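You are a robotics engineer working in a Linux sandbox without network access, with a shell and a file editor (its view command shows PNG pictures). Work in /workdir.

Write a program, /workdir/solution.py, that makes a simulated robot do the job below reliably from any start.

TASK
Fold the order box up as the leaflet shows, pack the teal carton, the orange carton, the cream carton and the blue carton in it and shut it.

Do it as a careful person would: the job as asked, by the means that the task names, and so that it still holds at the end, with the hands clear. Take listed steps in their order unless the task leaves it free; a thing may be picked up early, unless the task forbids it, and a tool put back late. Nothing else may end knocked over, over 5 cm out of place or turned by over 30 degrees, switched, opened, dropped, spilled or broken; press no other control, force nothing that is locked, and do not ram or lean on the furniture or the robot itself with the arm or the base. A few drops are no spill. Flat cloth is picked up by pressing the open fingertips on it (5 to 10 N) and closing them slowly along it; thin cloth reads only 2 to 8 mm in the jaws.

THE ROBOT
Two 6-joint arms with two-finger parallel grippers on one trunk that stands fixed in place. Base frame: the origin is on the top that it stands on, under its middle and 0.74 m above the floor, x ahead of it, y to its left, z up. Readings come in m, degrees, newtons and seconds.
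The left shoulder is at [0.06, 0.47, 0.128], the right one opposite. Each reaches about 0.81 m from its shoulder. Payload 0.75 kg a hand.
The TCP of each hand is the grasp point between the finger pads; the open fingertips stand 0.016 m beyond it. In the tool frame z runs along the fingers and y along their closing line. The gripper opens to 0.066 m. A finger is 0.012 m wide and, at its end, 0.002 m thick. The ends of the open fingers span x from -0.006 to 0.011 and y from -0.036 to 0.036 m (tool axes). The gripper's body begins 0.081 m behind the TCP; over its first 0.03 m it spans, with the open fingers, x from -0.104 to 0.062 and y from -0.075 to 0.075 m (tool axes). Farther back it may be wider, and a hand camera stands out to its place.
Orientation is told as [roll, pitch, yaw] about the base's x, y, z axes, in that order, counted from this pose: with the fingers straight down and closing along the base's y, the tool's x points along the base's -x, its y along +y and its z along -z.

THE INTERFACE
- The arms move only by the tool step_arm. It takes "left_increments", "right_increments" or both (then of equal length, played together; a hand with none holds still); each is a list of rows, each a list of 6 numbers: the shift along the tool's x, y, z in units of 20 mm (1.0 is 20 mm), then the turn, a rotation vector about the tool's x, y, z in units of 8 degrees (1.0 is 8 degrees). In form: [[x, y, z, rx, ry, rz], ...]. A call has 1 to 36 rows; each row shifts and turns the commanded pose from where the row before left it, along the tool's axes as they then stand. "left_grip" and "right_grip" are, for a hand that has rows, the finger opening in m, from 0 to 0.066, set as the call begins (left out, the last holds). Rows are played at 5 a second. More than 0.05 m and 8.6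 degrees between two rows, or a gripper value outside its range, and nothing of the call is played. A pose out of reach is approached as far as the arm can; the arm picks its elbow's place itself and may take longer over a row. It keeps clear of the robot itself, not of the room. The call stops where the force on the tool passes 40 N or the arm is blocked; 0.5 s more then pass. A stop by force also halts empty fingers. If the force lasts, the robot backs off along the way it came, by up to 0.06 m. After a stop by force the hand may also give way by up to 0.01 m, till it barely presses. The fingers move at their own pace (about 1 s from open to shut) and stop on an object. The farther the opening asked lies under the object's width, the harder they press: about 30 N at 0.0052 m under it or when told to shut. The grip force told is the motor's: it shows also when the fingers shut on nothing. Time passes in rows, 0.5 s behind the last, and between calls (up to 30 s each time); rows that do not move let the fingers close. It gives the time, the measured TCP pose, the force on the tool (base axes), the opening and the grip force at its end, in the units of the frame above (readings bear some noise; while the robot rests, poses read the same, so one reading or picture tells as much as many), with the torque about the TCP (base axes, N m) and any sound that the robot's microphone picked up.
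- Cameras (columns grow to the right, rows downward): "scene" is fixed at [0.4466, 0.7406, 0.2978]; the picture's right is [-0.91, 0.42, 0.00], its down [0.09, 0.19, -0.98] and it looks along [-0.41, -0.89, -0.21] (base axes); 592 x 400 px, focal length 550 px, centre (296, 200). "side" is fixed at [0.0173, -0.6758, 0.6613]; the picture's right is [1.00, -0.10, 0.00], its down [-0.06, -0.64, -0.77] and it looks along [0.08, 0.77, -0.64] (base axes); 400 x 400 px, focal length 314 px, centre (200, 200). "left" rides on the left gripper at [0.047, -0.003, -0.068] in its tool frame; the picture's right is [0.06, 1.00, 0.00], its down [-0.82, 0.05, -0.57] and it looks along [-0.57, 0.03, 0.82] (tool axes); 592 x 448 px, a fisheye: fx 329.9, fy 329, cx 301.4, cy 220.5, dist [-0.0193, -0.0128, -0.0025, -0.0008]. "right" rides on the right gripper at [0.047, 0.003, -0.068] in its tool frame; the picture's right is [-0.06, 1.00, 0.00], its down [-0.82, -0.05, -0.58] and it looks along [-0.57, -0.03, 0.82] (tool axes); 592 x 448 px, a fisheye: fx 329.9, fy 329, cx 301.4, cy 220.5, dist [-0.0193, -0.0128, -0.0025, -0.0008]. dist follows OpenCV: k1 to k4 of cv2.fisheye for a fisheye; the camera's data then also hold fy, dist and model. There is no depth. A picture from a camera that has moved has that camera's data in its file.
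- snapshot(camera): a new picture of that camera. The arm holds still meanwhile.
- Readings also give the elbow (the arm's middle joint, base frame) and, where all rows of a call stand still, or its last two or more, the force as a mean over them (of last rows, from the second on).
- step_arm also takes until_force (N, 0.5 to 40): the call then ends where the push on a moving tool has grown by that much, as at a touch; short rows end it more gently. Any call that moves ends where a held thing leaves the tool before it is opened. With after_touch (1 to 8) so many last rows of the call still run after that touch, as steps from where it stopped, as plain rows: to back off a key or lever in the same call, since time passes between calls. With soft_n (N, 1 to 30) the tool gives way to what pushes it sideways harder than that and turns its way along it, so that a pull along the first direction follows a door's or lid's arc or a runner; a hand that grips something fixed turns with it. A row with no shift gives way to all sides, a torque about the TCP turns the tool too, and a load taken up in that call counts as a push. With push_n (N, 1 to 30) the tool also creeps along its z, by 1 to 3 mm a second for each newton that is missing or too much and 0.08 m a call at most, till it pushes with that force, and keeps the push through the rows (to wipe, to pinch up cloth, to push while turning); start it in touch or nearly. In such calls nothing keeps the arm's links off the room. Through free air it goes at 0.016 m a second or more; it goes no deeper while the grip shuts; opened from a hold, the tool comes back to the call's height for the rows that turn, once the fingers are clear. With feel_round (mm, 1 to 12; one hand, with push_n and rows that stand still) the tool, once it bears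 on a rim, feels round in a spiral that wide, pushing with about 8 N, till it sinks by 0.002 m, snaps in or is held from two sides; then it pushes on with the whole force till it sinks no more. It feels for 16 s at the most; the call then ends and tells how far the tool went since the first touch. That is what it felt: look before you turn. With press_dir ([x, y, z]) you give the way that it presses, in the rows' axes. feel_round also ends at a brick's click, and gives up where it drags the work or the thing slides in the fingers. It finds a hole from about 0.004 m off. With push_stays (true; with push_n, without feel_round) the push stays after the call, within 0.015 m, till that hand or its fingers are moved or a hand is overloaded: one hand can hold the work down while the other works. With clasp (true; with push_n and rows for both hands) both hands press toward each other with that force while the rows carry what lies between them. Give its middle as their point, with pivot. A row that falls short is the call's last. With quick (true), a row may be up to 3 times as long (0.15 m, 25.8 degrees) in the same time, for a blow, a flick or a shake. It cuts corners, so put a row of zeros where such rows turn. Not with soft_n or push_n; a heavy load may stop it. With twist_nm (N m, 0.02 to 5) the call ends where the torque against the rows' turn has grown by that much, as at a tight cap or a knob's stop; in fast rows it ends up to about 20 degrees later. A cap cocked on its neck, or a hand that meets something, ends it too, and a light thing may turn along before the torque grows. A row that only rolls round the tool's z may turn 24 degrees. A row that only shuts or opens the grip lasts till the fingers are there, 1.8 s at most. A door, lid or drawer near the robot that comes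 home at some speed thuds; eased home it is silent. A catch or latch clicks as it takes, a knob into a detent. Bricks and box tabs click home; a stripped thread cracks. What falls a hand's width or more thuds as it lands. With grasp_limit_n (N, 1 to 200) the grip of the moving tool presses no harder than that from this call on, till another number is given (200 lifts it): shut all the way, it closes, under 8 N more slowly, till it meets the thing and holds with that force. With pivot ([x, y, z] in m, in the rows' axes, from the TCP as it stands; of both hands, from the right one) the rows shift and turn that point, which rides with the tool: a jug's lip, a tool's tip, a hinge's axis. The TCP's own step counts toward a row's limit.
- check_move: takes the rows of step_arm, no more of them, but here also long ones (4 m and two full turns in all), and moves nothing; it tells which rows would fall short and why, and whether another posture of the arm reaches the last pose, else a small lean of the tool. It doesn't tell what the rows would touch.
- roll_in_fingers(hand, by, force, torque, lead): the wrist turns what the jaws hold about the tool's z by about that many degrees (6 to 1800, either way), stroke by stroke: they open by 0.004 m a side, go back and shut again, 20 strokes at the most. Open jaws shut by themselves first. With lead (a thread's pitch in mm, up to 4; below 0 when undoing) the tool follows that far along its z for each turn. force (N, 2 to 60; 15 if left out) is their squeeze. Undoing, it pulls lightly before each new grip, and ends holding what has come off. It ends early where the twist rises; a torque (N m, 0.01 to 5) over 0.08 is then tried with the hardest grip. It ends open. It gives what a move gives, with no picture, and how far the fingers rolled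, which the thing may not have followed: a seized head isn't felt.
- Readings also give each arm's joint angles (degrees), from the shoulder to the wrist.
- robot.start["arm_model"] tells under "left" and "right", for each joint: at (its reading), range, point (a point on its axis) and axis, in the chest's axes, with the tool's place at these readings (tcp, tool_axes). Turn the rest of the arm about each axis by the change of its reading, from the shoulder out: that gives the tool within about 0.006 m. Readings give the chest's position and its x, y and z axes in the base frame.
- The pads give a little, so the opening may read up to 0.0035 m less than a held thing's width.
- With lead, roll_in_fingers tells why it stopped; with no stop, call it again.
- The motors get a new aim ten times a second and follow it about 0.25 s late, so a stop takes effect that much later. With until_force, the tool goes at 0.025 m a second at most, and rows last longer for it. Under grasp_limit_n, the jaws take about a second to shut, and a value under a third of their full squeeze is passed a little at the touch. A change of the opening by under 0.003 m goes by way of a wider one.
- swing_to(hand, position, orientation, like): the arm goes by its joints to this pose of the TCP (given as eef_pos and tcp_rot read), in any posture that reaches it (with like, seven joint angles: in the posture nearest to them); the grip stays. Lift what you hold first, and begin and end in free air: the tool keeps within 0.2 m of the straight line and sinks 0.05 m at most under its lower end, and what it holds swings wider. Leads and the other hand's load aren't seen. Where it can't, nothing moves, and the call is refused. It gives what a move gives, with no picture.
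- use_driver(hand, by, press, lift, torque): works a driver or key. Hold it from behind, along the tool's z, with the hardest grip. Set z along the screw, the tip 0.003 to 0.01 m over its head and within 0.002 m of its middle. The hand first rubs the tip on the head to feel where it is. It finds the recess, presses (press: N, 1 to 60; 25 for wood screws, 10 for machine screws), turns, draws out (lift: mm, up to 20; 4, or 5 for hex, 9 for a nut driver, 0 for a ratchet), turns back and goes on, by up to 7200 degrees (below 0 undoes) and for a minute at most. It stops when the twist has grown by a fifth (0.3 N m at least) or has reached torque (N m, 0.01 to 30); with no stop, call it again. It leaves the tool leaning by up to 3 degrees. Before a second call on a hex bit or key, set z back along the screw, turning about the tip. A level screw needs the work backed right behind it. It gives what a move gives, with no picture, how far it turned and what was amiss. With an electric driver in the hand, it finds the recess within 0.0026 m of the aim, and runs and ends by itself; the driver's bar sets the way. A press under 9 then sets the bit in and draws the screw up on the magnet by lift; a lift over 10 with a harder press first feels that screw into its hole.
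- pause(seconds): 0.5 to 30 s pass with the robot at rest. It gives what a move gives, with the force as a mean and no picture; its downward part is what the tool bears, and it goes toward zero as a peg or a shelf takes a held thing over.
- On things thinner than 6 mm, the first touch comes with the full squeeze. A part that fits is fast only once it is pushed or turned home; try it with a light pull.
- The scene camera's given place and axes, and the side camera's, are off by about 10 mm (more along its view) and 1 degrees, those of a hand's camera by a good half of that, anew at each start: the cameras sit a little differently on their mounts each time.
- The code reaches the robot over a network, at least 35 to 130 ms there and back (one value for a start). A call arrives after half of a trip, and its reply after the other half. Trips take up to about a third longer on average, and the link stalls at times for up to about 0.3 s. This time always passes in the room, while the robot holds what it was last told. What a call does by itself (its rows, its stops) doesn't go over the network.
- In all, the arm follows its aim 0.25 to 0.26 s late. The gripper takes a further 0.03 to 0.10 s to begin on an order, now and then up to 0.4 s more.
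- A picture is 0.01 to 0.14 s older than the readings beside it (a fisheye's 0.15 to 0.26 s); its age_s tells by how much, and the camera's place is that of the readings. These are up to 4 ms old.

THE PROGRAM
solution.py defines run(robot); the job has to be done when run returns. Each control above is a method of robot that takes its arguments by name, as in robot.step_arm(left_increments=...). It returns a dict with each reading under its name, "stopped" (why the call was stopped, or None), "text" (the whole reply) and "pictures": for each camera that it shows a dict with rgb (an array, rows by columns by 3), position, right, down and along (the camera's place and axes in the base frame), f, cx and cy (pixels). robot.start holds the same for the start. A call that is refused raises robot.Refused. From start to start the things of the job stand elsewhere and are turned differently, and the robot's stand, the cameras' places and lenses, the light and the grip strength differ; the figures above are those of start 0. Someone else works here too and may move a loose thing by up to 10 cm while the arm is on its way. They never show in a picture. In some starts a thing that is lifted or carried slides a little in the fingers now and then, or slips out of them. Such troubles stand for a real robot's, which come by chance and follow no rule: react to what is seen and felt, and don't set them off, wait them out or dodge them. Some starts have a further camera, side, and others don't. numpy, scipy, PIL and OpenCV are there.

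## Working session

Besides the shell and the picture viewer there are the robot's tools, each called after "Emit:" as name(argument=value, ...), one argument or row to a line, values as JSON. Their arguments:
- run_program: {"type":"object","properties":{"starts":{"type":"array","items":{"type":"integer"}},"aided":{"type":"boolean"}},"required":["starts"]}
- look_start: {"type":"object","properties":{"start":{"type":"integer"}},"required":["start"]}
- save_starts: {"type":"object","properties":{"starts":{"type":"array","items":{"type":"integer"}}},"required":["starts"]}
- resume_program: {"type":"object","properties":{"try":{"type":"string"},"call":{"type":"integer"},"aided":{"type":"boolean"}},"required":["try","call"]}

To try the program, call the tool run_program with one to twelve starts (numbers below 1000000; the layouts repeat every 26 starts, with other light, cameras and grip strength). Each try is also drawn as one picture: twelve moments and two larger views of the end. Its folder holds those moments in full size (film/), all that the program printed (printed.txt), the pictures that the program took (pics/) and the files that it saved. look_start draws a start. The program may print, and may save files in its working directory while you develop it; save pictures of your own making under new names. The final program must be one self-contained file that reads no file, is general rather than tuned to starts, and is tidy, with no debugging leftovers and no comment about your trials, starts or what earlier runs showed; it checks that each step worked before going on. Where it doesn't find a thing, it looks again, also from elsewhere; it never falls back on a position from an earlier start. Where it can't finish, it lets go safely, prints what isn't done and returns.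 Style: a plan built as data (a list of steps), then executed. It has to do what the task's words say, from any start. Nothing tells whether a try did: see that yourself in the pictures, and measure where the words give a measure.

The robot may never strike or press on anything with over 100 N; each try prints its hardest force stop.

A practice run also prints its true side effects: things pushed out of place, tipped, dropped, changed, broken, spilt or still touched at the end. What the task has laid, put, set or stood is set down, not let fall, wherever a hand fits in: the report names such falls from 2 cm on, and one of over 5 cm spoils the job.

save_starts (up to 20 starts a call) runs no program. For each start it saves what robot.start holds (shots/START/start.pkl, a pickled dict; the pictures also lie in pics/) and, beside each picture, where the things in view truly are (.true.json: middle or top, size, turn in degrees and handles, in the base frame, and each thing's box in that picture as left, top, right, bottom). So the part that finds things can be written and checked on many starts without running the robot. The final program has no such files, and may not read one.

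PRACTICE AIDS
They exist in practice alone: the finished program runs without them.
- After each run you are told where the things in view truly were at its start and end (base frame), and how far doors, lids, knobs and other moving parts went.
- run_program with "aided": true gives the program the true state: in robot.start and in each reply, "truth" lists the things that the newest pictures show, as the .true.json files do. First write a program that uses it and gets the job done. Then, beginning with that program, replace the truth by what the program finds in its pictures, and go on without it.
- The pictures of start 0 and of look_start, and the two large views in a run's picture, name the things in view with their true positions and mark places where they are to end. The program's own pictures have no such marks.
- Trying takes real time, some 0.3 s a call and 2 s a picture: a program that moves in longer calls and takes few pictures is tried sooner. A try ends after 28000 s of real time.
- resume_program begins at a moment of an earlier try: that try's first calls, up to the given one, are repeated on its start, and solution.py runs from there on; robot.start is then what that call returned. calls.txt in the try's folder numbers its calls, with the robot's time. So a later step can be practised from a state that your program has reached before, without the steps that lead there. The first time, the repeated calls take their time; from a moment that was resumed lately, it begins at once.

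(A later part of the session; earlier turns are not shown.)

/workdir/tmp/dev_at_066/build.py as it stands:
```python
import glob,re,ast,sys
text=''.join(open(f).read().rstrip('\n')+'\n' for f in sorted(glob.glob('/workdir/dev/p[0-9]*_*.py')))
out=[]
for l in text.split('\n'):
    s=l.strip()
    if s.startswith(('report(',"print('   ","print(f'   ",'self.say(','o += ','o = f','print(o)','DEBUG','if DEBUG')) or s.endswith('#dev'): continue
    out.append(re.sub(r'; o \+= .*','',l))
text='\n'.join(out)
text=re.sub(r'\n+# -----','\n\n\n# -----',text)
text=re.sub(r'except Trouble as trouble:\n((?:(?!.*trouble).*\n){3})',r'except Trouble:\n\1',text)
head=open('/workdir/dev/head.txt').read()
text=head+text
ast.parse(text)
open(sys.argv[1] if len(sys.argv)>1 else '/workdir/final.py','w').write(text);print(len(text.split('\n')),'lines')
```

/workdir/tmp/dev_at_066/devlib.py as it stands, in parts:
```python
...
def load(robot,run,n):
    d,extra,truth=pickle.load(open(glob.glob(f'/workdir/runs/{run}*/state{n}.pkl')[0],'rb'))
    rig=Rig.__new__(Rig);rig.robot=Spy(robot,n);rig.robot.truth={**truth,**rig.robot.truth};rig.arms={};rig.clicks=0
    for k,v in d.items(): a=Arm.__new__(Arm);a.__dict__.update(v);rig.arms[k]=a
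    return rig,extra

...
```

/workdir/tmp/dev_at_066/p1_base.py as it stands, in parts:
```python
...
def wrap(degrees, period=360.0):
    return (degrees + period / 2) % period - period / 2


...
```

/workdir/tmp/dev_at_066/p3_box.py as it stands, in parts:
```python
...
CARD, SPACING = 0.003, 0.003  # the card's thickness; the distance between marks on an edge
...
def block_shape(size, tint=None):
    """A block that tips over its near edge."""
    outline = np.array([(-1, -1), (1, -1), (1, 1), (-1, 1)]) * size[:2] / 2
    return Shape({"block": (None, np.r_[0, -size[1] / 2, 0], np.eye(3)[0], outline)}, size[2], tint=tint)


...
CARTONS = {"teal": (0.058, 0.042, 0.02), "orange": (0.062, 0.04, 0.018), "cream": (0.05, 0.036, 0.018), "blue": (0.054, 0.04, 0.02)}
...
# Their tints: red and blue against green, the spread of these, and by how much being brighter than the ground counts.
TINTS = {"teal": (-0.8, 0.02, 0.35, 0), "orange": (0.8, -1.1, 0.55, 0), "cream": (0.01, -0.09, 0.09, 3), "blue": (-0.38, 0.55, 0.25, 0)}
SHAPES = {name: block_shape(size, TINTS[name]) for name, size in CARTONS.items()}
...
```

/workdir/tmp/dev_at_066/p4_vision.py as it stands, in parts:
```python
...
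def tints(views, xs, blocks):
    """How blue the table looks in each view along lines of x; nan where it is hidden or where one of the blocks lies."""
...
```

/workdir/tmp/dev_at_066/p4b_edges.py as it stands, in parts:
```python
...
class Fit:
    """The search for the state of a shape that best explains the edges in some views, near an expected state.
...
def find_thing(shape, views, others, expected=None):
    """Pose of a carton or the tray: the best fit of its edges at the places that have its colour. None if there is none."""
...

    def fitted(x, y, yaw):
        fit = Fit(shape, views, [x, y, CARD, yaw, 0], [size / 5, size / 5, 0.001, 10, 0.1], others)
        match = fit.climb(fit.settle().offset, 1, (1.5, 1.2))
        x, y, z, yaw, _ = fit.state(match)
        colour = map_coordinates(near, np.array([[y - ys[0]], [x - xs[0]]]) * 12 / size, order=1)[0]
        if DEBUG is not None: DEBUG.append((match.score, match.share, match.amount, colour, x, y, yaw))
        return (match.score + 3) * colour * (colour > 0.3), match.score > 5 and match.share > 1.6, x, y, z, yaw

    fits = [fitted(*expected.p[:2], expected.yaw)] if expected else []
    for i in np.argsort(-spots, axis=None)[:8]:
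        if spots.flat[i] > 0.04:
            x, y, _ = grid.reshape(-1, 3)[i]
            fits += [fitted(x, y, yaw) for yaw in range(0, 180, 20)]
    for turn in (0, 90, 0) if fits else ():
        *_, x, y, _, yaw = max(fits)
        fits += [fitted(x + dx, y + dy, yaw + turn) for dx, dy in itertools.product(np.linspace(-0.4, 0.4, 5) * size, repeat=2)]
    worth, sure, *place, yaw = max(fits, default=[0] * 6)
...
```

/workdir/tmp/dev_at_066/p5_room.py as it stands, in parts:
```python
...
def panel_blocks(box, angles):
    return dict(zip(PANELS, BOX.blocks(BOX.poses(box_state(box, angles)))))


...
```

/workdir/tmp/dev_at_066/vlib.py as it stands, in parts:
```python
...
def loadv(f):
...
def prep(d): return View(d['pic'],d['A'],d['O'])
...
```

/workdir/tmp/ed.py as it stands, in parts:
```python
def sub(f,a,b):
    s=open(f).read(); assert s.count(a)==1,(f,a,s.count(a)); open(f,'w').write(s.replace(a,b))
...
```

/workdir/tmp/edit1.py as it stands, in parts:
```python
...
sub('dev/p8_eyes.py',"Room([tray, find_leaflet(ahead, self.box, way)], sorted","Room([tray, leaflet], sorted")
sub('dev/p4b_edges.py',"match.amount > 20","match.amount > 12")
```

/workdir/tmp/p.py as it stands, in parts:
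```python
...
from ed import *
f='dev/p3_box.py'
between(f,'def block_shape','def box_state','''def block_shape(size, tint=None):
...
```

```bash
cd /workdir; python3 - <<'EOF'
import sys; sys.path.insert(0,'tmp')
from ed import *
sub('dev/p3_box.py','"cream": (0.01, -0.09, 0.09, 3)','"cream": (0.02, -0.13, 0.11, 3)')
sub('dev/p4b_edges.py','    def fitted(x, y, yaw):\n        fit = Fit(shape, views, [x, y, CARD, yaw, 0]','    def fitted(x, y, yaw, least_colour=0.3):\n        fit = Fit(shape, views, [x, y, CARD, yaw, 0]')
sub('dev/p4b_edges.py','colour * (colour > 0.3), match','colour * (colour > least_colour), match')
sub('dev/p4b_edges.py','fitted(*expected.p[:2], expected.yaw)]','fitted(*expected.p[:2], expected.yaw, 0.1)]')
EOF
cat > tmp/cr8.py <<'EOF'
import sys;sys.path.insert(0,'/workdir/dev')
from vlib import *
import devlib
part=int(sys.argv[1]);R=[r for r in pickle.load(open('/workdir/tmp/tints.pkl','rb')) if r[1]=='cream']
R=sorted(R,key=lambda r:r[4][1])
jobs=[(r,0) for r in R]+[(r,1) for r in R[:10]]+[(r,-1) for r in R[-10:]]
bad=n=0
for r,cast in jobs[part::2]:
    d=loadv(r[2]);d['pic']=dict(d['pic'],rgb=np.asarray(d['pic']['rgb'])*np.exp(np.array([.03,0,-.06])*cast));v=prep(d);t=d['tcart']['cream']
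    p=find_thing(SHAPES['cream'],[v],[*panel_blocks(d['box'],d['angles']).values()],d['expected']);n+=1
    if not p or np.linalg.norm((p.p-t.p)[:2])>.006 or abs(wrap(p.yaw-t.yaw,180))>6:
        bad+=1;print(d['f'],'cast',cast,'box',r[3],'exp',d['expected'] is not None,r[4],p and (p.p-t.p)*1e3,flush=True)
print('bad',bad,'of',n)
EOF
time (OMP_NUM_THREADS=1 timeout 240 python3 tmp/cr8.py 0 & OMP_NUM_THREADS=1 timeout 240 python3 tmp/cr8.py 1; wait)
```

```text
059_start26/v640 cast 0 box False exp False [ 0.01 -0.11] None
060_start24/v495 cast -1 box False exp True [-0.03 -0.03] None
060_start17/v487 cast -1 box False exp False [-0.   -0.03] None
064_start24/v432 cast -1 box False exp True [-0.03 -0.04] None
060_start17/v481 cast -1 box False exp False [-0.   -0.01] None
bad 4 of 57
060_start17/v484 cast -1 box False exp False [-0.   -0.03] None
060_start24/v503 cast -1 box False exp True [-0.02 -0.02] None
bad 3 of 56
real	1m7.576s
user	1m55.674s
sys	0m0.352s
```

```bash
cd /workdir; cat > tmp/cr9.py <<'EOF'
import sys;sys.path.insert(0,'/workdir/dev')
from vlib import *
import devlib
R=[r for r in pickle.load(open('/workdir/tmp/tints.pkl','rb')) if r[1]=='cream']
R=sorted(R,key=lambda r:r[4][1])
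shape=devlib.block_shape(CARTONS['cream'],eval(sys.argv[1]))
jobs=[(r,1) for r in R[:10]]+[(r,-1) for r in R[-10:]]+[(r,0) for r in R if '059_start26/v640' in r[2]]
bad=n=0
for r,cast in jobs:
    d=loadv(r[2]);d['pic']=dict(d['pic'],rgb=np.asarray(d['pic']['rgb'])*np.exp(np.array([.03,0,-.06])*cast));v=prep(d);t=d['tcart']['cream'];devlib.DEBUG=D=[]
    p=find_thing(shape,[v],[*panel_blocks(d['box'],d['angles']).values()],d['expected']);n+=1
    if not p or np.linalg.norm((p.p-t.p)[:2])>.006 or abs(wrap(p.yaw-t.yaw,180))>6:
        bad+=1;near=[x for x in D if np.hypot(x[4]-t.p[0],x[5]-t.p[1])<.006]
        print(sys.argv[1],d['f'],'cast',cast,'exp',d['expected'] is not None,r[4],p and (p.p-t.p)*1e3,'near',np.array(max(near)[:4]) if near else None,'best',np.array(max(D,key=lambda r:(r[0]+3)*r[3])[:4]) if D else None,flush=True)
print(sys.argv[1],'bad',bad,'of',n)
EOF
time (OMP_NUM_THREADS=1 python3 tmp/cr9.py "(0.01,-0.09,0.09,3)" & OMP_NUM_THREADS=1 python3 tmp/cr9.py "(0.01,-0.11,0.13,3)"; wait) | sort
```

```text
(0.01,-0.09,0.09,3) 059_start26/v640 cast 0 exp False [ 0.01 -0.11] None near [4.75 2.03 4.64 0.8 ] best [4.75 2.03 4.64 0.8 ]
(0.01,-0.09,0.09,3) 060_start17/v481 cast -1 exp False [-0.   -0.01] None near [6.11 1.92 9.52 0.27] best [0.47 1.43 1.57 0.77]
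(0.01,-0.09,0.09,3) 060_start24/v495 cast -1 exp True [-0.03 -0.03] None near None best [1.73 1.78 2.27 0.86]
(0.01,-0.09,0.09,3) 060_start24/v503 cast -1 exp True [-0.02 -0.02] None near None best [1.89 1.51 3.74 0.85]
(0.01,-0.09,0.09,3) 064_start24/v432 cast -1 exp True [-0.03 -0.04] None near [7.48 1.82 9.17 0.24] best [1.48 1.42 3.57 0.83]
(0.01,-0.09,0.09,3) 064_start38/v555 cast 1 exp True [ 0.08 -0.19] None near [19.15  2.34 14.31  0.16] best [2.28 1.45 5.2  0.79]
(0.01,-0.09,0.09,3) 068_start315/v491 cast 1 exp True [ 0.04 -0.2 ] None near [ 9.41  1.89 10.59  0.16] best [2.5  1.91 2.83 0.65]
(0.01,-0.09,0.09,3) 068_start315/v507 cast 1 exp True [ 0.07 -0.24] None near [24.14  2.43 16.86  0.08] best [0.  0.  0.  0.9]
(0.01,-0.09,0.09,3) bad 8 of 21
(0.01,-0.11,0.13,3) 059_start26/v640 cast 0 exp False [ 0.01 -0.11] None near [4.72 2.02 4.64 0.87] best [4.72 2.02 4.64 0.87]
(0.01,-0.11,0.13,3) 060_start24/v495 cast -1 exp True [-0.03 -0.03] None near [7.01 1.84 9.2  0.4 ] best [1.73 1.78 2.27 0.89]
(0.01,-0.11,0.13,3) bad 2 of 21
real	0m24.221s
user	0m39.642s
sys	0m0.260s
```

```bash
cd /workdir; python3 - <<'EOF'
import sys; sys.path.insert(0,'tmp')
from ed import *
sub('dev/p3_box.py','"cream": (0.02, -0.13, 0.11, 3)','"cream": (0.01, -0.11, 0.13, 3)')
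EOF
cat > tmp/cr10.py <<'EOF'
import sys;sys.path.insert(0,'/workdir/dev')
from vlib import *
import devlib
part=int(sys.argv[1]);A=pickle.load(open('/workdir/tmp/tints.pkl','rb'))
old=devlib.block_shape(CARTONS['cream'],(0.01,-0.09,0.09,3))
jobs=[(r,'cream',1) for r in A if r[1]=='cream']+[(r,'cream',0) for r in A if r[1]=='blue' and not r[3]][::2]+[(r,r[1],1) for r in A if r[1]!='cream' and r[3]][::4]
bad=n=0
for r,name,must in jobs[part::2]:
    d=loadv(r[2]);v=prep(d);t=d['tcart'][name];B=[*panel_blocks(d['box'],d['angles']).values()]
    p=find_thing(SHAPES[name],[v],B,d['expected'] if must else None);n+=1
    if (not p and must) or (p and (np.linalg.norm((p.p-t.p)[:2])>.006 or abs(wrap(p.yaw-t.yaw,180))>6)):
        q=find_thing(old,[v],B,d['expected'] if must else None) if name=='cream' else None
        bad+=1;print(d['f'],name,'must',must,'box',r[3],p and (p.p-t.p)*1e3,'old',q and (q.p-t.p)*1e3,flush=True)
print('bad',bad,'of',n)
EOF
time (OMP_NUM_THREADS=1 timeout 240 python3 tmp/cr10.py 0 & OMP_NUM_THREADS=1 timeout 240 python3 tmp/cr10.py 1; wait); python3 dev/build.py; python3 tmp/unused.py; diff final.py dev/final_066.py
```

```text
059_start26/v640 cream must 1 box False None old None
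064_start208/v563 cream must 0 box False [-2.22 -5.94  0.01] old [-2.22 -5.94  0.01]
059_start35/v427 cream must 0 box False [-0.91 -6.12  0.12] old [-0.53 -3.93  0.07]
bad 1 of 72
bad 2 of 72
2330 lines
const OUTLINE_ON_CARD
const CUT_ON_CARD
undefined []
>> 2244 print(f"{step.words}: {trouble}")
>> 2328 print(f"Stopped: {trouble}. Not done: {', '.join(step.words for step in plan) if plan else 'the whole job'}.")
512c512
< TINTS = {"teal": (-0.8, 0.02, 0.35, 0), "orange": (0.8, -1.1, 0.55, 0), "cream": (0.01, -0.11, 0.13, 3), "blue": (-0.38, 0.55, 0.25, 0)}
---
> TINTS = {"teal": (-0.8, 0.02, 0.35, 0), "orange": (0.8, -1.1, 0.55, 0), "cream": (0.01, -0.09, 0.09, 3), "blue": (-0.38, 0.55, 0.25, 0)}
904c904
<     def fitted(x, y, yaw, least_colour=0.3):
---
>     def fitted(x, y, yaw):
909c909
<         return (match.score + 3) * colour * (colour > least_colour), match.score > 5 and match.share > 1.6, x, y, z, yaw
---
>         return (match.score + 3) * colour * (colour > 0.3), match.score > 5 and match.share > 1.6, x, y, z, yaw
911c911
<     fits = [fitted(*expected.p[:2], expected.yaw, 0.1)] if expected else []
---
>     fits = [fitted(*expected.p[:2], expected.yaw)] if expected else []
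real	2m1.477s
user	2m17.913s
sys	0m0.416s
```

```bash
cd /workdir; cp final.py solution.py; cp final.py dev/final_069.py; python3 -c "import solution; print('ok')"
```

```text
ok
```

Emit:
run_program(
  starts=[315,324,325,400,403,406,409,411,414,420,422],
)

```text
start 315: the program ran to its end; ended at 887 s after 560 calls; force stops 1, the hardest at 43 N; side effects: none; picture: runs/069_start315/film.png
truly, at the start (base frame, m): order box middle [0.163, 0.032, 0.002], turned -84.0 degrees; teal carton middle [0.08, -0.209, 0.014], turned -87.0 degrees; order box inside top [0.165, 0.032, 0.003], turned -84.0 degrees; orange carton middle [0.079, -0.289, 0.013], turned -93.0 degrees; cream carton middle [0.173, -0.21, 0.013], turned -93.0 degrees; blue carton middle [0.172, -0.29, 0.014], turned -87.0 degrees; picking tray middle [0.127, -0.25, 0.006], turned -90.0 degrees; order box right back ear middle [0.27, -0.078, 0.002], turned to 0.0 degrees (shut 90.0, open 0.0); order box right side middle [0.175, -0.088, 0.002], turned to 0.0 degrees (shut 90.0, open 0.0); order box left lid wing middle [0.34, 0.161, 0.002], turned to 0.0 degrees (shut 90.0, open 0.0); order box right lid wing middle [0.363, -0.058, 0.002], turned to 0.0 degrees (shut 90.0, open 0.0); order box right front ear middle [0.079, -0.098, 0.002], turned to -0.0 degrees (shut 90.0, open 0.0); order box left back ear middle [0.246, 0.161, 0.002], turned to 0.0 degrees (shut 90.0, open 0.0)
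truly, at the end (base frame, m): order box middle [0.319, -0.102, 0.002], turned 49.0 degrees; teal carton middle [0.314, -0.144, 0.013], turned -41.0 degrees; order box inside top [0.318, -0.1, 0.003], turned 49.0 degrees; orange carton middle [0.36, -0.088, 0.012], turned -40.0 degrees; cream carton middle [0.314, -0.048, 0.012], turned -41.0 degrees; blue carton middle [0.267, -0.107, 0.013], turned 139.0 degrees; order box left front ear middle [0.327, -0.197, 0.026], turned to 89.6 degrees (shut 90.0, open 0.0); order box left side middle [0.256, -0.175, 0.026], turned to 89.2 degrees (shut 90.0, open 0.0); order box left lid wing middle [0.257, -0.168, 0.032], turned to 91.7 degrees (shut 90.0, open 0.0); picking tray middle [0.128, -0.248, 0.006], turned -91.0 degrees; order box wall top middle [0.371, -0.146, 0.05], turned to 85.9 degrees (shut 90.0, open 0.0); order box front wall middle [0.374, -0.148, 0.026], turned to 89.4 degrees (shut 90.0, open 0.0); order box lid flap middle [0.365, -0.141, 0.03], turned to 87.1 degrees (shut 90.0, open 0.0); order box inner wall middle [0.368, -0.144, 0.026], turned to 93.2 degrees (shut 90.0, open 0.0); order box lid middle [0.314, -0.097, 0.05], turned to 92.5 degrees (shut 90.0, open 0.0); order box left back ear middle [0.222, -0.11, 0.026], turned to 89.4 degrees (shut 90.0, open 0.0)
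truly, parts that move: order box right back ear turns from 90 (shut) to 0 (open) degrees: 0 at the start, -29.5 to 158.2 on the way, 89.5 at the end; order box right side turns from 90 (shut) to 0 (open) degrees: 0 at the start, 0 to 147.1 on the way, 89.2 at the end; order box left lid wing turns from 90 (shut) to 0 (open) degrees: 0 at the start, 0 to 156.7 on the way, 91.7 at the end; order box right lid wing turns from 90 (shut) to 0 (open) degrees: 0 at the start, 0 to 152.7 on the way, 89.4 at the end; order box right front ear turns from 90 (shut) to 0 (open) degrees: -0 at the start, -29.6 to 154.2 on the way, 89.6 at the end; order box left back ear turns from 90 (shut) to 0 (open) degrees: 0 at the start, -64.5 to 156.9 on the way, 89.4 at the end; order box left side turns from 90 (shut) to 0 (open) degrees: 0 at the start, 0 to 156.4 on the way, 89.2 at the end; order box left front ear turns from 90 (shut) to 0 (open) degrees: -0 at the start, -64.5 to 159.7 on the way, 89.6 at the end
pack the teal carton: a move was cut short: stopped in row 6 (right hand): the force on the tool passed its limit at 43 N (the readings are from after the stop); the commanded pose is now the measured one

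start 324: the program ran to its end; ended at 970 s after 607 calls; force stops 0; side effects: none; picture: runs/069_start324/film.png
truly, at the start (base frame, m): order box middle [0.148, -0.087, 0.002], turned 84.0 degrees; teal carton middle [0.181, 0.152, 0.014], turned 77.0 degrees; order box inside top [0.146, -0.087, 0.003], turned 84.0 degrees; orange carton middle [0.204, 0.229, 0.013], turned 71.0 degrees; cream carton middle [0.092, 0.178, 0.013], turned 71.0 degrees; blue carton middle [0.114, 0.255, 0.014], turned 77.0 degrees; order box left front ear middle [0.232, -0.217, 0.002], turned to -0.0 degrees (shut 90.0, open 0.0); picking tray middle [0.146, 0.204, 0.006], turned 74.0 degrees; order box left side middle [0.135, -0.207, 0.002], turned to 0.0 degrees (shut 90.0, open 0.0); order box inner wall middle [0.297, -0.102, 0.002], turned to -0.0 degrees (shut 90.0, open 0.0); order box wall top middle [0.27, -0.1, 0.002], turned to -0.0 degrees (shut 90.0, open 0.0); order box front wall middle [0.243, -0.097, 0.002], turned to -0.0 degrees (shut 90.0, open 0.0)
truly, at the end (base frame, m): order box middle [0.224, -0.047, 0.002], turned -155.0 degrees; teal carton middle [0.248, -0.008, 0.013], turned 116.0 degrees; order box inside top [0.225, -0.049, 0.003], turned -155.0 degrees; orange carton middle [0.182, -0.041, 0.012], turned -64.0 degrees; cream carton middle [0.207, -0.099, 0.012], turned 115.0 degrees; blue carton middle [0.274, -0.066, 0.013], turned -65.0 degrees; picking tray middle [0.146, 0.204, 0.006], turned 74.0 degrees; order box right back ear middle [0.191, -0.139, 0.025], turned to 89.4 degrees (shut 90.0, open 0.0); order box back wall middle [0.255, -0.113, 0.026], turned to 87.4 degrees (shut 90.0, open 0.0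); order box left back ear middle [0.316, -0.079, 0.026], turned to 89.4 degrees (shut 90.0, open 0.0); order box right lid wing middle [0.143, -0.09, 0.03], turned to 91.8 degrees (shut 90.0, open 0.0); order box lid middle [0.227, -0.054, 0.048], turned to 93.6 degrees (shut 90.0, open 0.0); order box right side middle [0.137, -0.089, 0.026], turned to 90.0 degrees (shut 90.0, open 0.0); order box left front ear middle [0.255, 0.044, 0.026], turned to 89.6 degrees (shut 90.0, open 0.0); order box wall top middle [0.195, 0.015, 0.05], turned to 91.0 degrees (shut 90.0, open 0.0); order box front wall middle [0.193, 0.018, 0.026], turned to 89.4 degrees (shut 90.0, open 0.0)
truly, parts that move: order box left front ear turns from 90 (shut) to 0 (open) degrees: -0 at the start, -56.6 to 157.6 on the way, 89.6 at the end; order box left side turns from 90 (shut) to 0 (open) degrees: 0 at the start, 0 to 154 on the way, 89.8 at the end; order box inner wall turns from 90 (shut) to 0 (open) degrees: -0 at the start, -0 to 109.9 on the way, 88.2 at the end; order box wall top turns from 90 (shut) to 0 (open) degrees: -0 at the start, -0 to 96.8 on the way, 91 at the end; order box front wall turns from 90 (shut) to 0 (open) degrees: -0 at the start, -0.2 to 90.5 on the way, 89.4 at the end; order box left back ear turns from 90 (shut) to 0 (open) degrees: 0 at the start, -56.5 to 155.3 on the way, 89.4 at the end; order box right side turns from 90 (shut) to 0 (open) degrees: 0 at the start, 0 to 157.8 on the way, 90 at the end; order box back wall turns from 90 (shut) to 0 (open) degrees: -0 at the start, -1.1 to 90.5 on the way, 87.4 at the end

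start 325: the program ran to its end; ended at 967 s after 596 calls; force stops 0; side effects: none; picture: runs/069_start325/film.png
truly, at the start (base frame, m): order box middle [0.158, -0.134, 0.002], turned 99.0 degrees; teal carton middle [0.189, 0.144, 0.014], turned 82.0 degrees; order box inside top [0.156, -0.134, 0.003], turned 99.0 degrees; orange carton middle [0.205, 0.222, 0.013], turned 76.0 degrees; cream carton middle [0.098, 0.162, 0.013], turned 76.0 degrees; blue carton middle [0.114, 0.241, 0.014], turned 82.0 degrees; order box inner wall middle [0.306, -0.109, 0.002], turned to -0.0 degrees (shut 90.0, open 0.0); order box wall top middle [0.28, -0.113, 0.002], turned to -0.0 degrees (shut 90.0, open 0.0); order box right front ear middle [0.234, 0.001, 0.002], turned to -0.0 degrees (shut 90.0, open 0.0); order box front wall middle [0.253, -0.118, 0.002], turned to -0.0 degrees (shut 90.0, open 0.0); order box right side middle [0.138, -0.015, 0.002], turned to 0.0 degrees (shut 90.0, open 0.0); order box left front ear middle [0.274, -0.237, 0.002], turned to -0.0 degrees (shut 90.0, open 0.0); order box left side middle [0.178, -0.253, 0.002], turned to 0.0 degrees (shut 90.0, open 0.0); picking tray middle [0.15, 0.193, 0.006], turned 79.0 degrees; order box right back ear middle [0.044, -0.03, 0.002], turned to 0.0 degrees (shut 90.0, open 0.0); order box back wall middle [0.064, -0.149, 0.002], turned to -0.0 degrees (shut 90.0, open 0.0)
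truly, at the end (base frame, m): order box middle [0.211, -0.042, 0.002], turned -155.0 degrees; teal carton middle [0.234, -0.005, 0.013], turned 115.0 degrees; order box inside top [0.211, -0.043, 0.003], turned -155.0 degrees; orange carton middle [0.168, -0.037, 0.012], turned -65.0 degrees; cream carton middle [0.195, -0.094, 0.012], turned 115.0 degrees; blue carton middle [0.263, -0.061, 0.013], turned 116.0 degrees; picking tray middle [0.15, 0.193, 0.006], turned 79.0 degrees; order box right back ear middle [0.176, -0.133, 0.026], turned to 89.4 degrees (shut 90.0, open 0.0); order box back wall middle [0.241, -0.108, 0.026], turned to 87.4 degrees (shut 90.0, open 0.0); order box left back ear middle [0.303, -0.075, 0.026], turned to 89.4 degrees (shut 90.0, open 0.0); order box lid middle [0.214, -0.048, 0.049], turned to 93.3 degrees (shut 90.0, open 0.0); order box right lid wing middle [0.13, -0.084, 0.031], turned to 95.2 degrees (shut 90.0, open 0.0); order box left front ear middle [0.243, 0.049, 0.026], turned to 89.6 degrees (shut 90.0, open 0.0); order box right side middle [0.123, -0.082, 0.026], turned to 89.7 degrees (shut 90.0, open 0.0); order box wall top middle [0.182, 0.02, 0.05], turned to 87.5 degrees (shut 90.0, open 0.0); order box front wall middle [0.18, 0.023, 0.026], turned to 89.4 degrees (shut 90.0, open 0.0)
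truly, parts that move: order box inner wall turns from 90 (shut) to 0 (open) degrees: -0 at the start, -0 to 126.5 on the way, 91.6 at the end; order box wall top turns from 90 (shut) to 0 (open) degrees: -0 at the start, -0 to 89 on the way, 87.5 at the end; order box right front ear turns from 90 (shut) to 0 (open) degrees: -0 at the start, -58 to 152.6 on the way, 89.6 at the end; order box front wall turns from 90 (shut) to 0 (open) degrees: -0 at the start, -0.1 to 90.6 on the way, 89.4 at the end; order box right side turns from 90 (shut) to 0 (open) degrees: 0 at the start, 0 to 154.4 on the way, 89.7 at the end; order box left front ear turns from 90 (shut) to 0 (open) degrees: -0 at the start, -59.3 to 153.9 on the way, 89.6 at the end; order box left side turns from 90 (shut) to 0 (open) degrees: 0 at the start, 0 to 154.8 on the way, 89.4 at the end; order box right back ear turns from 90 (shut) to 0 (open) degrees: 0 at the start, -58 to 152.1 on the way, 89.4 at the end
pack the blue carton: the left arm did not arrive: stopped (left hand): the held thing left the tool; the commanded pose is now the measured one

start 400: the program ran to its end; ended at 857 s after 536 calls; force stops 0; side effects: none; picture: runs/069_start400/film.png
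truly, at the start (base frame, m): order box middle [0.177, 0.067, 0.002], turned -64.0 degrees; teal carton middle [0.062, -0.23, 0.014], turned -88.0 degrees; order box inside top [0.179, 0.068, 0.003], turned -64.0 degrees; orange carton middle [0.06, -0.309, 0.013], turned -94.0 degrees; cream carton middle [0.155, -0.232, 0.013], turned -94.0 degrees; blue carton middle [0.153, -0.312, 0.014], turned -88.0 degrees; order box left lid wing middle [0.297, 0.25, 0.002], turned to 0.0 degrees (shut 90.0, open 0.0); picking tray middle [0.109, -0.271, 0.006], turned -91.0 degrees; order box lid flap middle [0.421, 0.189, 0.002], turned to 0.0 degrees (shut 90.0, open 0.0); order box left back ear middle [0.209, 0.217, 0.002], turned to 0.0 degrees (shut 90.0, open 0.0); order box lid middle [0.344, 0.15, 0.002], turned to 0.0 degrees (shut 90.0, open 0.0); order box back wall middle [0.263, 0.11, 0.002], turned to -0.0 degrees (shut 90.0, open 0.0)
truly, at the end (base frame, m): order box middle [0.177, -0.06, 0.002], turned -39.0 degrees; teal carton middle [0.133, -0.057, 0.013], turned -128.0 degrees; order box inside top [0.178, -0.059, 0.003], turned -39.0 degrees; orange carton middle [0.192, -0.1, 0.012], turned -129.0 degrees; cream carton middle [0.23, -0.051, 0.012], turned -128.0 degrees; blue carton middle [0.172, -0.007, 0.013], turned 52.0 degrees; picking tray middle [0.109, -0.271, 0.006], turned -91.0 degrees; order box right front ear middle [0.186, -0.156, 0.026], turned to 89.6 degrees (shut 90.0, open 0.0); order box right side middle [0.252, -0.121, 0.026], turned to 89.5 degrees (shut 90.0, open 0.0); order box right lid wing middle [0.251, -0.114, 0.03], turned to 92.8 degrees (shut 90.0, open 0.0); order box wall top middle [0.134, -0.114,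 0.05], turned to 85.9 degrees (shut 90.0, open 0.0); order box front wall middle [0.132, -0.116, 0.026], turned to 89.4 degrees (shut 90.0, open 0.0); order box inner wall middle [0.136, -0.111, 0.026], turned to 93.2 degrees (shut 90.0, open 0.0); order box lid flap middle [0.139, -0.107, 0.027], turned to 86.0 degrees (shut 90.0, open 0.0); order box lid middle [0.181, -0.055, 0.048], turned to 93.6 degrees (shut 90.0, open 0.0); order box right back ear middle [0.274, -0.051, 0.026], turned to 89.4 degrees (shut 90.0, open 0.0)
truly, parts that move: order box left lid wing turns from 90 (shut) to 0 (open) degrees: 0 at the start, 0 to 154.5 on the way, 91 at the end; order box lid flap turns from 90 (shut) to 0 (open) degrees: 0 at the start, 0 to 106.7 on the way, 86 at the end; order box left back ear turns from 90 (shut) to 0 (open) degrees: 0 at the start, -53.2 to 151.4 on the way, 89.4 at the end; order box lid turns from 90 (shut) to 0 (open) degrees: 0 at the start, -0.8 to 93.6 on the way, 93.6 at the end; order box back wall turns from 90 (shut) to 0 (open) degrees: -0 at the start, -2.1 to 90.5 on the way, 87.4 at the end; order box left side turns from 90 (shut) to 0 (open) degrees: 0 at the start, 0 to 153 on the way, 89.5 at the end; order box right front ear turns from 90 (shut) to 0 (open) degrees: -0 at the start, -34.4 to 155.3 on the way, 89.6 at the end; order box right side turns from 90 (shut) to 0 (open) degrees: 0 at the start, 0 to 148.2 on the way, 89.5 at the end
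pack the teal carton: the right arm did not arrive: stopped (right hand): the held thing left the tool; the commanded pose is now the measured one

start 403: the program ran to its end; ended at 958 s after 570 calls; force stops 0; side effects: none; picture: runs/069_start403/film.png
truly, at the start (base frame, m): order box middle [0.158, -0.134, 0.002], turned 99.0 degrees; teal carton middle [0.189, 0.144, 0.014], turned 82.0 degrees; order box inside top [0.156, -0.134, 0.003], turned 99.0 degrees; orange carton middle [0.205, 0.222, 0.013], turned 76.0 degrees; cream carton middle [0.098, 0.162, 0.013], turned 76.0 degrees; blue carton middle [0.114, 0.241, 0.014], turned 82.0 degrees; order box right front ear middle [0.234, 0.001, 0.002], turned to -0.0 degrees (shut 90.0, open 0.0); order box inner wall middle [0.306, -0.109, 0.002], turned to -0.0 degrees (shut 90.0, open 0.0); order box wall top middle [0.28, -0.113, 0.002], turned to -0.0 degrees (shut 90.0, open 0.0); order box front wall middle [0.253, -0.118, 0.002], turned to -0.0 degrees (shut 90.0, open 0.0); order box right side middle [0.138, -0.015, 0.002], turned to 0.0 degrees (shut 90.0, open 0.0); order box left front ear middle [0.274, -0.237, 0.002], turned to -0.0 degrees (shut 90.0, open 0.0); picking tray middle [0.15, 0.193, 0.006], turned 79.0 degrees; order box right back ear middle [0.044, -0.03, 0.002], turned to 0.0 degrees (shut 90.0, open 0.0); order box back wall middle [0.064, -0.149, 0.002], turned to -0.0 degrees (shut 90.0, open 0.0); order box left side middle [0.178, -0.253, 0.002], turned to 0.0 degrees (shut 90.0, open 0.0)
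truly, at the end (base frame, m): order box middle [0.21, -0.041, 0.002], turned -157.0 degrees; teal carton middle [0.234, -0.005, 0.013], turned -67.0 degrees; order box inside top [0.21, -0.043, 0.003], turned -157.0 degrees; orange carton middle [0.168, -0.033, 0.012], turned -67.0 degrees; cream carton middle [0.192, -0.092, 0.012], turned 113.0 degrees; blue carton middle [0.26, -0.063, 0.013], turned 112.0 degrees; picking tray middle [0.15, 0.193, 0.006], turned 79.0 degrees; order box right back ear middle [0.172, -0.131, 0.026], turned to 89.5 degrees (shut 90.0, open 0.0); order box back wall middle [0.237, -0.107, 0.026], turned to 89.5 degrees (shut 90.0, open 0.0); order box left back ear middle [0.301, -0.077, 0.026], turned to 89.5 degrees (shut 90.0, open 0.0); order box lid middle [0.212, -0.046, 0.048], turned to 92.1 degrees (shut 90.0, open 0.0); order box left front ear middle [0.246, 0.048, 0.026], turned to 89.6 degrees (shut 90.0, open 0.0); order box right lid wing middle [0.126, -0.079, 0.03], turned to 91.6 degrees (shut 90.0, open 0.0); order box right side middle [0.12, -0.078, 0.026], turned to 89.3 degrees (shut 90.0, open 0.0); order box wall top middle [0.183, 0.022, 0.05], turned to 90.3 degrees (shut 90.0, open 0.0); order box front wall middle [0.182, 0.025, 0.026], turned to 89.4 degrees (shut 90.0, open 0.0)
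truly, parts that move: order box right front ear turns from 90 (shut) to 0 (open) degrees: -0 at the start, -64.9 to 154.2 on the way, 89.6 at the end; order box inner wall turns from 90 (shut) to 0 (open) degrees: -0 at the start, -0 to 108.9 on the way, 88.9 at the end; order box wall top turns from 90 (shut) to 0 (open) degrees: -0 at the start, -0 to 90.6 on the way, 90.3 at the end; order box front wall turns from 90 (shut) to 0 (open) degrees: -0 at the start, -0.1 to 90.5 on the way, 89.4 at the end; order box right side turns from 90 (shut) to 0 (open) degrees: 0 at the start, 0 to 156.5 on the way, 89.3 at the end; order box left front ear turns from 90 (shut) to 0 (open) degrees: -0 at the start, -57.2 to 154.1 on the way, 89.6 at the end; order box right back ear turns from 90 (shut) to 0 (open) degrees: 0 at the start, -64.8 to 153.2 on the way, 89.5 at the end; order box back wall turns from 90 (shut) to 0 (open) degrees: -0 at the start, -1.4 to 90.5 on the way, 89.5 at the end

start 406: the program ran to its end; ended at 1229 s after 775 calls; force stops 0; side effects: none; picture: runs/069_start406/film.png
truly, at the start (base frame, m): order box middle [0.172, -0.137, 0.002], turned 108.0 degrees; teal carton middle [0.179, 0.178, 0.014], turned 97.0 degrees; order box inside top [0.171, -0.137, 0.003], turned 108.0 degrees; orange carton middle [0.173, 0.257, 0.013], turned 91.0 degrees; cream carton middle [0.086, 0.171, 0.013], turned 91.0 degrees; blue carton middle [0.08, 0.25, 0.014], turned 97.0 degrees; order box right front ear middle [0.228, 0.008, 0.002], turned to -0.0 degrees (shut 90.0, open 0.0); order box inner wall middle [0.315, -0.09, 0.002], turned to -0.0 degrees (shut 90.0, open 0.0); order box wall top middle [0.29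, -0.099, 0.002], turned to -0.0 degrees (shut 90.0, open 0.0); order box front wall middle [0.264, -0.107, 0.002], turned to -0.0 degrees (shut 90.0, open 0.0); order box right side middle [0.135, -0.022, 0.002], turned to 0.0 degrees (shut 90.0, open 0.0); order box left front ear middle [0.302, -0.221, 0.002], turned to -0.0 degrees (shut 90.0, open 0.0); order box right back ear middle [0.045, -0.051, 0.002], turned to 0.0 degrees (shut 90.0, open 0.0); picking tray middle [0.128, 0.214, 0.006], turned 94.0 degrees; order box back wall middle [0.081, -0.166, 0.002], turned to -0.0 degrees (shut 90.0, open 0.0); order box left side middle [0.21, -0.251, 0.002], turned to 0.0 degrees (shut 90.0, open 0.0)
truly, at the end (base frame, m): order box middle [0.217, 0.027, 0.002], turned 170.0 degrees; teal carton middle [0.258, 0.044, 0.013], turned 79.0 degrees; order box inside top [0.216, 0.026, 0.003], turned 170.0 degrees; orange carton middle [0.185, 0.056, 0.012], turned 80.0 degrees; cream carton middle [0.175, -0.008, 0.012], turned 80.0 degrees; blue carton middle [0.248, -0.016, 0.013], turned -99.0 degrees; picking tray middle [0.128, 0.214, 0.006], turned 94.0 degrees; order box wall top middle [0.229, 0.095, 0.05], turned to 87.4 degrees (shut 90.0, open 0.0); order box front wall middle [0.229, 0.098, 0.026], turned to 89.4 degrees (shut 90.0, open 0.0); order box inner wall middle [0.228, 0.091, 0.026], turned to 91.7 degrees (shut 90.0, open 0.0); order box lid flap middle [0.227, 0.087, 0.026], turned to 85.4 degrees (shut 90.0, open 0.0); order box left front ear middle [0.295, 0.083, 0.026], turned to 89.6 degrees (shut 90.0, open 0.0); order box left back ear middle [0.273, -0.052, 0.026], turned to 89.4 degrees (shut 90.0, open 0.0); order box back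 wall middle [0.204, -0.044, 0.026], turned to 87.5 degrees (shut 90.0, open 0.0); order box lid middle [0.216, 0.02, 0.047], turned to 94.3 degrees (shut 90.0, open 0.0); order box right side middle [0.122, 0.044, 0.026], turned to 89.5 degrees (shut 90.0, open 0.0)
truly, parts that move: order box right front ear turns from 90 (shut) to 0 (open) degrees: -0 at the start, -60.9 to 154.4 on the way, 89.6 at the end; order box inner wall turns from 90 (shut) to 0 (open) degrees: -0 at the start, -0 to 127.5 on the way, 91.7 at the end; order box wall top turns from 90 (shut) to 0 (open) degrees: -0 at the start, -0 to 89.5 on the way, 87.4 at the end; order box front wall turns from 90 (shut) to 0 (open) degrees: -0 at the start, -0.1 to 90.6 on the way, 89.4 at the end; order box right side turns from 90 (shut) to 0 (open) degrees: 0 at the start, 0 to 155.3 on the way, 89.5 at the end; order box left front ear turns from 90 (shut) to 0 (open) degrees: -0 at the start, -31.1 to 153.6 on the way, 89.6 at the end; order box right back ear turns from 90 (shut) to 0 (open) degrees: 0 at the start, -60.9 to 152.4 on the way, 89.4 at the end; order box back wall turns from 90 (shut) to 0 (open) degrees: -0 at the start, -1.1 to 90.5 on the way, 87.5 at the end
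roll the inner wall into its slots: the right arm finds no free way

start 409: the program ran to its end; ended at 963 s after 602 calls; force stops 0; side effects: none; picture: runs/069_start409/film.png
truly, at the start (base frame, m): order box middle [0.121, 0.146, 0.002], turned -88.0 degrees; teal carton middle [0.024, -0.15, 0.014], turned -102.0 degrees; order box inside top [0.123, 0.147, 0.003], turned -88.0 degrees; orange carton middle [0.002, -0.227, 0.013], turned -108.0 degrees; cream carton middle [0.113, -0.175, 0.013], turned -108.0 degrees; blue carton middle [0.092, -0.252, 0.014], turned -102.0 degrees; order box left lid wing middle [0.307, 0.262, 0.002], turned to 0.0 degrees (shut 90.0, open 0.0); order box left back ear middle [0.213, 0.27, 0.002], turned to 0.0 degrees (shut 90.0, open 0.0); order box lid flap middle [0.394, 0.155, 0.002], turned to 0.0 degrees (shut 90.0, open 0.0); order box lid middle [0.308, 0.152, 0.002], turned to 0.0 degrees (shut 90.0, open 0.0); order box left side middle [0.118, 0.267, 0.002], turned to 0.0 degrees (shut 90.0, open 0.0); picking tray middle [0.059, -0.202, 0.006], turned -105.0 degrees
truly, at the end (base frame, m): order box middle [0.262, -0.046, 0.002], turned 11.0 degrees; teal carton middle [0.23, -0.078, 0.013], turned -79.0 degrees; order box inside top [0.262, -0.044, 0.003], turned 11.0 degrees; orange carton middle [0.303, -0.063, 0.012], turned -80.0 degrees; cream carton middle [0.292, 0.002, 0.012], turned 100.0 degrees; blue carton middle [0.22, -0.013, 0.013], turned -79.0 degrees; order box wall top middle [0.275, -0.113, 0.05], turned to 87.2 degrees (shut 90.0, open 0.0); order box left front ear middle [0.209, -0.126, 0.026], turned to 89.6 degrees (shut 90.0, open 0.0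); order box front wall middle [0.276, -0.116, 0.026], turned to 89.4 degrees (shut 90.0, open 0.0); order box inner wall middle [0.274, -0.109, 0.026], turned to 92.0 degrees (shut 90.0, open 0.0); order box lid flap middle [0.274, -0.105, 0.028], turned to 86.1 degrees (shut 90.0, open 0.0); order box right front ear middle [0.341, -0.1, 0.026], turned to 89.6 degrees (shut 90.0, open 0.0); picking tray middle [0.059, -0.202, 0.006], turned -105.0 degrees; order box lid middle [0.261, -0.039, 0.048], turned to 93.6 degrees (shut 90.0, open 0.0); order box left side middle [0.167, -0.064, 0.026], turned to 89.7 degrees (shut 90.0, open 0.0); order box left lid wing middle [0.172, -0.058, 0.03], turned to 92.2 degrees (shut 90.0, open 0.0)
truly, parts that move: order box left lid wing turns from 90 (shut) to 0 (open) degrees: 0 at the start, 0 to 158.5 on the way, 92.2 at the end; order box left back ear turns from 90 (shut) to 0 (open) degrees: 0 at the start, -57.6 to 153.6 on the way, 89.4 at the end; order box lid flap turns from 90 (shut) to 0 (open) degrees: 0 at the start, 0 to 112.7 on the way, 86.1 at the end; order box lid turns from 90 (shut) to 0 (open) degrees: 0 at the start, -0.9 to 93.6 on the way, 93.6 at the end; order box left side turns from 90 (shut) to 0 (open) degrees: 0 at the start, 0 to 154.3 on the way, 89.7 at the end; order box back wall turns from 90 (shut) to 0 (open) degrees: -0 at the start, -1.1 to 90.5 on the way, 87.4 at the end; order box left front ear turns from 90 (shut) to 0 (open) degrees: -0 at the start, -57.6 to 159.7 on the way, 89.6 at the end; order box front wall turns from 90 (shut) to 0 (open) degrees: -0 at the start, -0.2 to 90.6 on the way, 89.4 at the end
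fold the left wing up: a place is out of reach

start 411: the program crashed; ended at 20 s after 18 calls; force stops 0; side effects: none; picture: runs/069_start411/film.png
truly, at the start (base frame, m): order box middle [0.156, -0.092, 0.002], turned 92.0 degrees; teal carton middle [0.188, 0.174, 0.014], turned 91.0 degrees; order box inside top [0.155, -0.092, 0.003], turned 92.0 degrees; orange carton middle [0.191, 0.254, 0.013], turned 85.0 degrees; cream carton middle [0.095, 0.177, 0.013], turned 85.0 degrees; blue carton middle [0.098, 0.257, 0.014], turned 91.0 degrees; order box left front ear middle [0.257, -0.209, 0.002], turned to -0.0 degrees (shut 90.0, open 0.0); picking tray middle [0.142, 0.216, 0.006], turned 88.0 degrees; order box left side middle [0.16, -0.212, 0.002], turned to 0.0 degrees (shut 90.0, open 0.0); order box inner wall middle [0.306, -0.087, 0.002], turned to -0.0 degrees (shut 90.0, open 0.0); order box wall top middle [0.279, -0.088, 0.002], turned to -0.0 degrees (shut 90.0, open 0.0)
truly, at the end (base frame, m): order box middle [0.156, -0.092, 0.002], turned 92.0 degrees; teal carton middle [0.188, 0.174, 0.014], turned 91.0 degrees; order box inside top [0.155, -0.092, 0.003], turned 92.0 degrees; orange carton middle [0.191, 0.254, 0.013], turned 85.0 degrees; cream carton middle [0.095, 0.177, 0.013], turned 85.0 degrees; blue carton middle [0.098, 0.257, 0.014], turned 91.0 degrees; order box left front ear middle [0.257, -0.209, 0.002], turned to -0.0 degrees (shut 90.0, open 0.0); order box right front ear middle [0.25, 0.032, 0.002], turned to -0.0 degrees (shut 90.0, open 0.0); order box left side middle [0.16, -0.212, 0.002], turned to 0.0 degrees (shut 90.0, open 0.0); order box right side middle [0.153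, 0.029, 0.002], turned to 0.0 degrees (shut 90.0, open 0.0); order box front wall middle [0.252, -0.089, 0.002], turned to -0.0 degrees (shut 90.0, open 0.0); order box wall top middle [0.279, -0.088, 0.002], turned to -0.0 degrees (shut 90.0, open 0.0); picking tray middle [0.142, 0.216, 0.006], turned 88.0 degrees; order box inner wall middle [0.306, -0.087, 0.002], turned to -0.0 degrees (shut 90.0, open 0.0); order box left back ear middle [0.065, -0.215, 0.002], turned to 0.0 degrees (shut 90.0, open 0.0); order box right back ear middle [0.058, 0.026, 0.002], turned to 0.0 degrees (shut 90.0, open 0.0)
truly, parts that move: order box left front ear turns from 90 (shut) to 0 (open) degrees: -0 at the start, -0 to -0 on the way, -0 at the end; order box left side turns from 90 (shut) to 0 (open) degrees: 0 at the start, 0 to 0 on the way, 0 at the end; order box inner wall turns from 90 (shut) to 0 (open) degrees: -0 at the start, -0 to -0 on the way, -0 at the end; order box wall top turns from 90 (shut) to 0 (open) degrees: -0 at the start, -0 to -0 on the way, -0 at the end; order box left back ear turns from 90 (shut) to 0 (open) degrees: 0 at the start, 0 to 0 on the way, 0 at the end; order box front wall turns from 90 (shut) to 0 (open) degrees: -0 at the start, -0 to -0 on the way, -0 at the end; order box back wall turns from 90 (shut) to 0 (open) degrees: -0 at the start, -0 to -0 on the way, -0 at the end; order box right front ear turns from 90 (shut) to 0 (open) degrees: -0 at the start, -0 to -0 on the way, -0 at the end
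Traceback (most recent call last):
  File "solution.py", line 2322, in run
    job.survey()
    ~~~~~~~~~~^^
  File "solution.py", line 1663, in survey
    if self.box and self.learn_errors(views):
                    ~~~~~~~~~~~~~~~~~^^^^^^^
  File "solution.py", line 1684, in learn_errors
    add(self.views(self.arms))
    ~~~^^^^^^^^^^^^^^^^^^^^^^^
  File "solution.py", line 1674, in add
    fit, tip = fit_flat(view, self.box), fingertips_in_camera(view)
                                         ~~~~~~~~~~~~~~~~~~~~^^^^^^
  File "solution.py", line 631, in fingertips_in_camera
    corners = [finger_corners(view, side) for side in (-1, 1)]
               ~~~~~~~~~~~~~~^^^^^^^^^^^^
  File "solution.py", line 621, in finger_corners
    lines = [cv2.fitLine(found[edge == i].astype(np.float32), cv2.DIST_HUBER, 0.3, 0.01, 0.01).ravel() for i in range(3)]
             ~~~~~~~~~~~^^^^^^^^^^^^^^^^^^^^^^^^^^^^^^^^^^^^^^^^^^^^^^^^^^^^^^^^^^^^^^^^^^^^^^
cv2.error: OpenCV(4.12.0) /io/opencv/modules/imgproc/src/linefit.cpp:50: error: (-215:Assertion failed) count > 0 in function 'fitLine2D_wods'

start 414: the program ran to its end; ended at 902 s after 549 calls; force stops 1, the hardest at 40 N; side effects: none; picture: runs/069_start414/film.png
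truly, at the start (base frame, m): order box middle [0.165, 0.116, 0.002], turned -100.0 degrees; teal carton middle [0.073, -0.147, 0.014], turned -93.0 degrees; order box inside top [0.167, 0.116, 0.003], turned -100.0 degrees; orange carton middle [0.064, -0.226, 0.013], turned -99.0 degrees; cream carton middle [0.165, -0.157, 0.013], turned -99.0 degrees; blue carton middle [0.156, -0.237, 0.014], turned -93.0 degrees; order box right lid wing middle [0.332, -0.025, 0.002], turned to 0.0 degrees (shut 90.0, open 0.0); order box right back ear middle [0.238, -0.019, 0.002], turned to 0.0 degrees (shut 90.0, open 0.0); order box lid middle [0.348, 0.084, 0.002], turned to 0.0 degrees (shut 90.0, open 0.0); order box back wall middle [0.259, 0.099, 0.002], turned to -0.0 degrees (shut 90.0, open 0.0); order box right side middle [0.144, -0.003, 0.002], turned to 0.0 degrees (shut 90.0, open 0.0); order box lid flap middle [0.433, 0.069, 0.002], turned to 0.0 degrees (shut 90.0, open 0.0); order box left lid wing middle [0.37, 0.191, 0.002], turned to 0.0 degrees (shut 90.0, open 0.0); order box left back ear middle [0.28, 0.218, 0.002], turned to 0.0 degrees (shut 90.0, open 0.0); order box right front ear middle [0.048, 0.014, 0.002], turned to -0.0 degrees (shut 90.0, open 0.0); order box leaflet middle [0.589, 0.004, 0.133], turned -105.0 degrees
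truly, at the end (base frame, m): order box middle [0.322, -0.067, 0.002], turned 9.0 degrees; teal carton middle [0.29, -0.097, 0.013], turned -81.0 degrees; order box inside top [0.322, -0.066, 0.003], turned 9.0 degrees; orange carton middle [0.362, -0.083, 0.012], turned -81.0 degrees; cream carton middle [0.354, -0.022, 0.012], turned 99.0 degrees; blue carton middle [0.28, -0.034, 0.013], turned -81.0 degrees; order box wall top middle [0.333, -0.135, 0.05], turned to 86.8 degrees (shut 90.0, open 0.0); order box left front ear middle [0.266, -0.145, 0.026], turned to 89.6 degrees (shut 90.0, open 0.0); order box front wall middle [0.333, -0.138, 0.026], turned to 89.4 degrees (shut 90.0, open 0.0); order box inner wall middle [0.332, -0.131, 0.026], turned to 92.3 degrees (shut 90.0, open 0.0); order box lid flap middle [0.332, -0.127, 0.029], turned to 86.7 degrees (shut 90.0, open 0.0); picking tray middle [0.116, -0.192, 0.006], turned -96.0 degrees; order box right front ear middle [0.4, -0.124, 0.026], turned to 89.6 degrees (shut 90.0, open 0.0); order box left side middle [0.227, -0.082, 0.026], turned to 89.2 degrees (shut 90.0, open 0.0); order box left lid wing middle [0.232, -0.077, 0.031], turned to 93.3 degrees (shut 90.0, open 0.0); order box lid middle [0.321, -0.06, 0.049], turned to 92.9 degrees (shut 90.0, open 0.0)
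truly, parts that move: order box right lid wing turns from 90 (shut) to 0 (open) degrees: 0 at the start, 0 to 165.3 on the way, 96.4 at the end; order box right back ear turns from 90 (shut) to 0 (open) degrees: 0 at the start, -35.5 to 156.8 on the way, 89.4 at the end; order box lid turns from 90 (shut) to 0 (open) degrees: 0 at the start, -1 to 92.9 on the way, 92.9 at the end; order box back wall turns from 90 (shut) to 0 (open) degrees: -0 at the start, -1.6 to 90.5 on the way, 87.4 at the end; order box right side turns from 90 (shut) to 0 (open) degrees: 0 at the start, 0 to 148.5 on the way, 89.1 at the end; order box lid flap turns from 90 (shut) to 0 (open) degrees: 0 at the start, 0 to 111.2 on the way, 86.7 at the end; order box left lid wing turns from 90 (shut) to 0 (open) degrees: 0 at the start, 0 to 159.3 on the way, 93.3 at the end; order box left back ear turns from 90 (shut) to 0 (open) degrees: 0 at the start, -49.7 to 154.6 on the way, 89.4 at the end
fold the left side up: a move was cut short: stopped in row 1 (right hand): the force on the tool passed its limit at 40 N (the readings are from after the stop); the commanded pose is now the measured one

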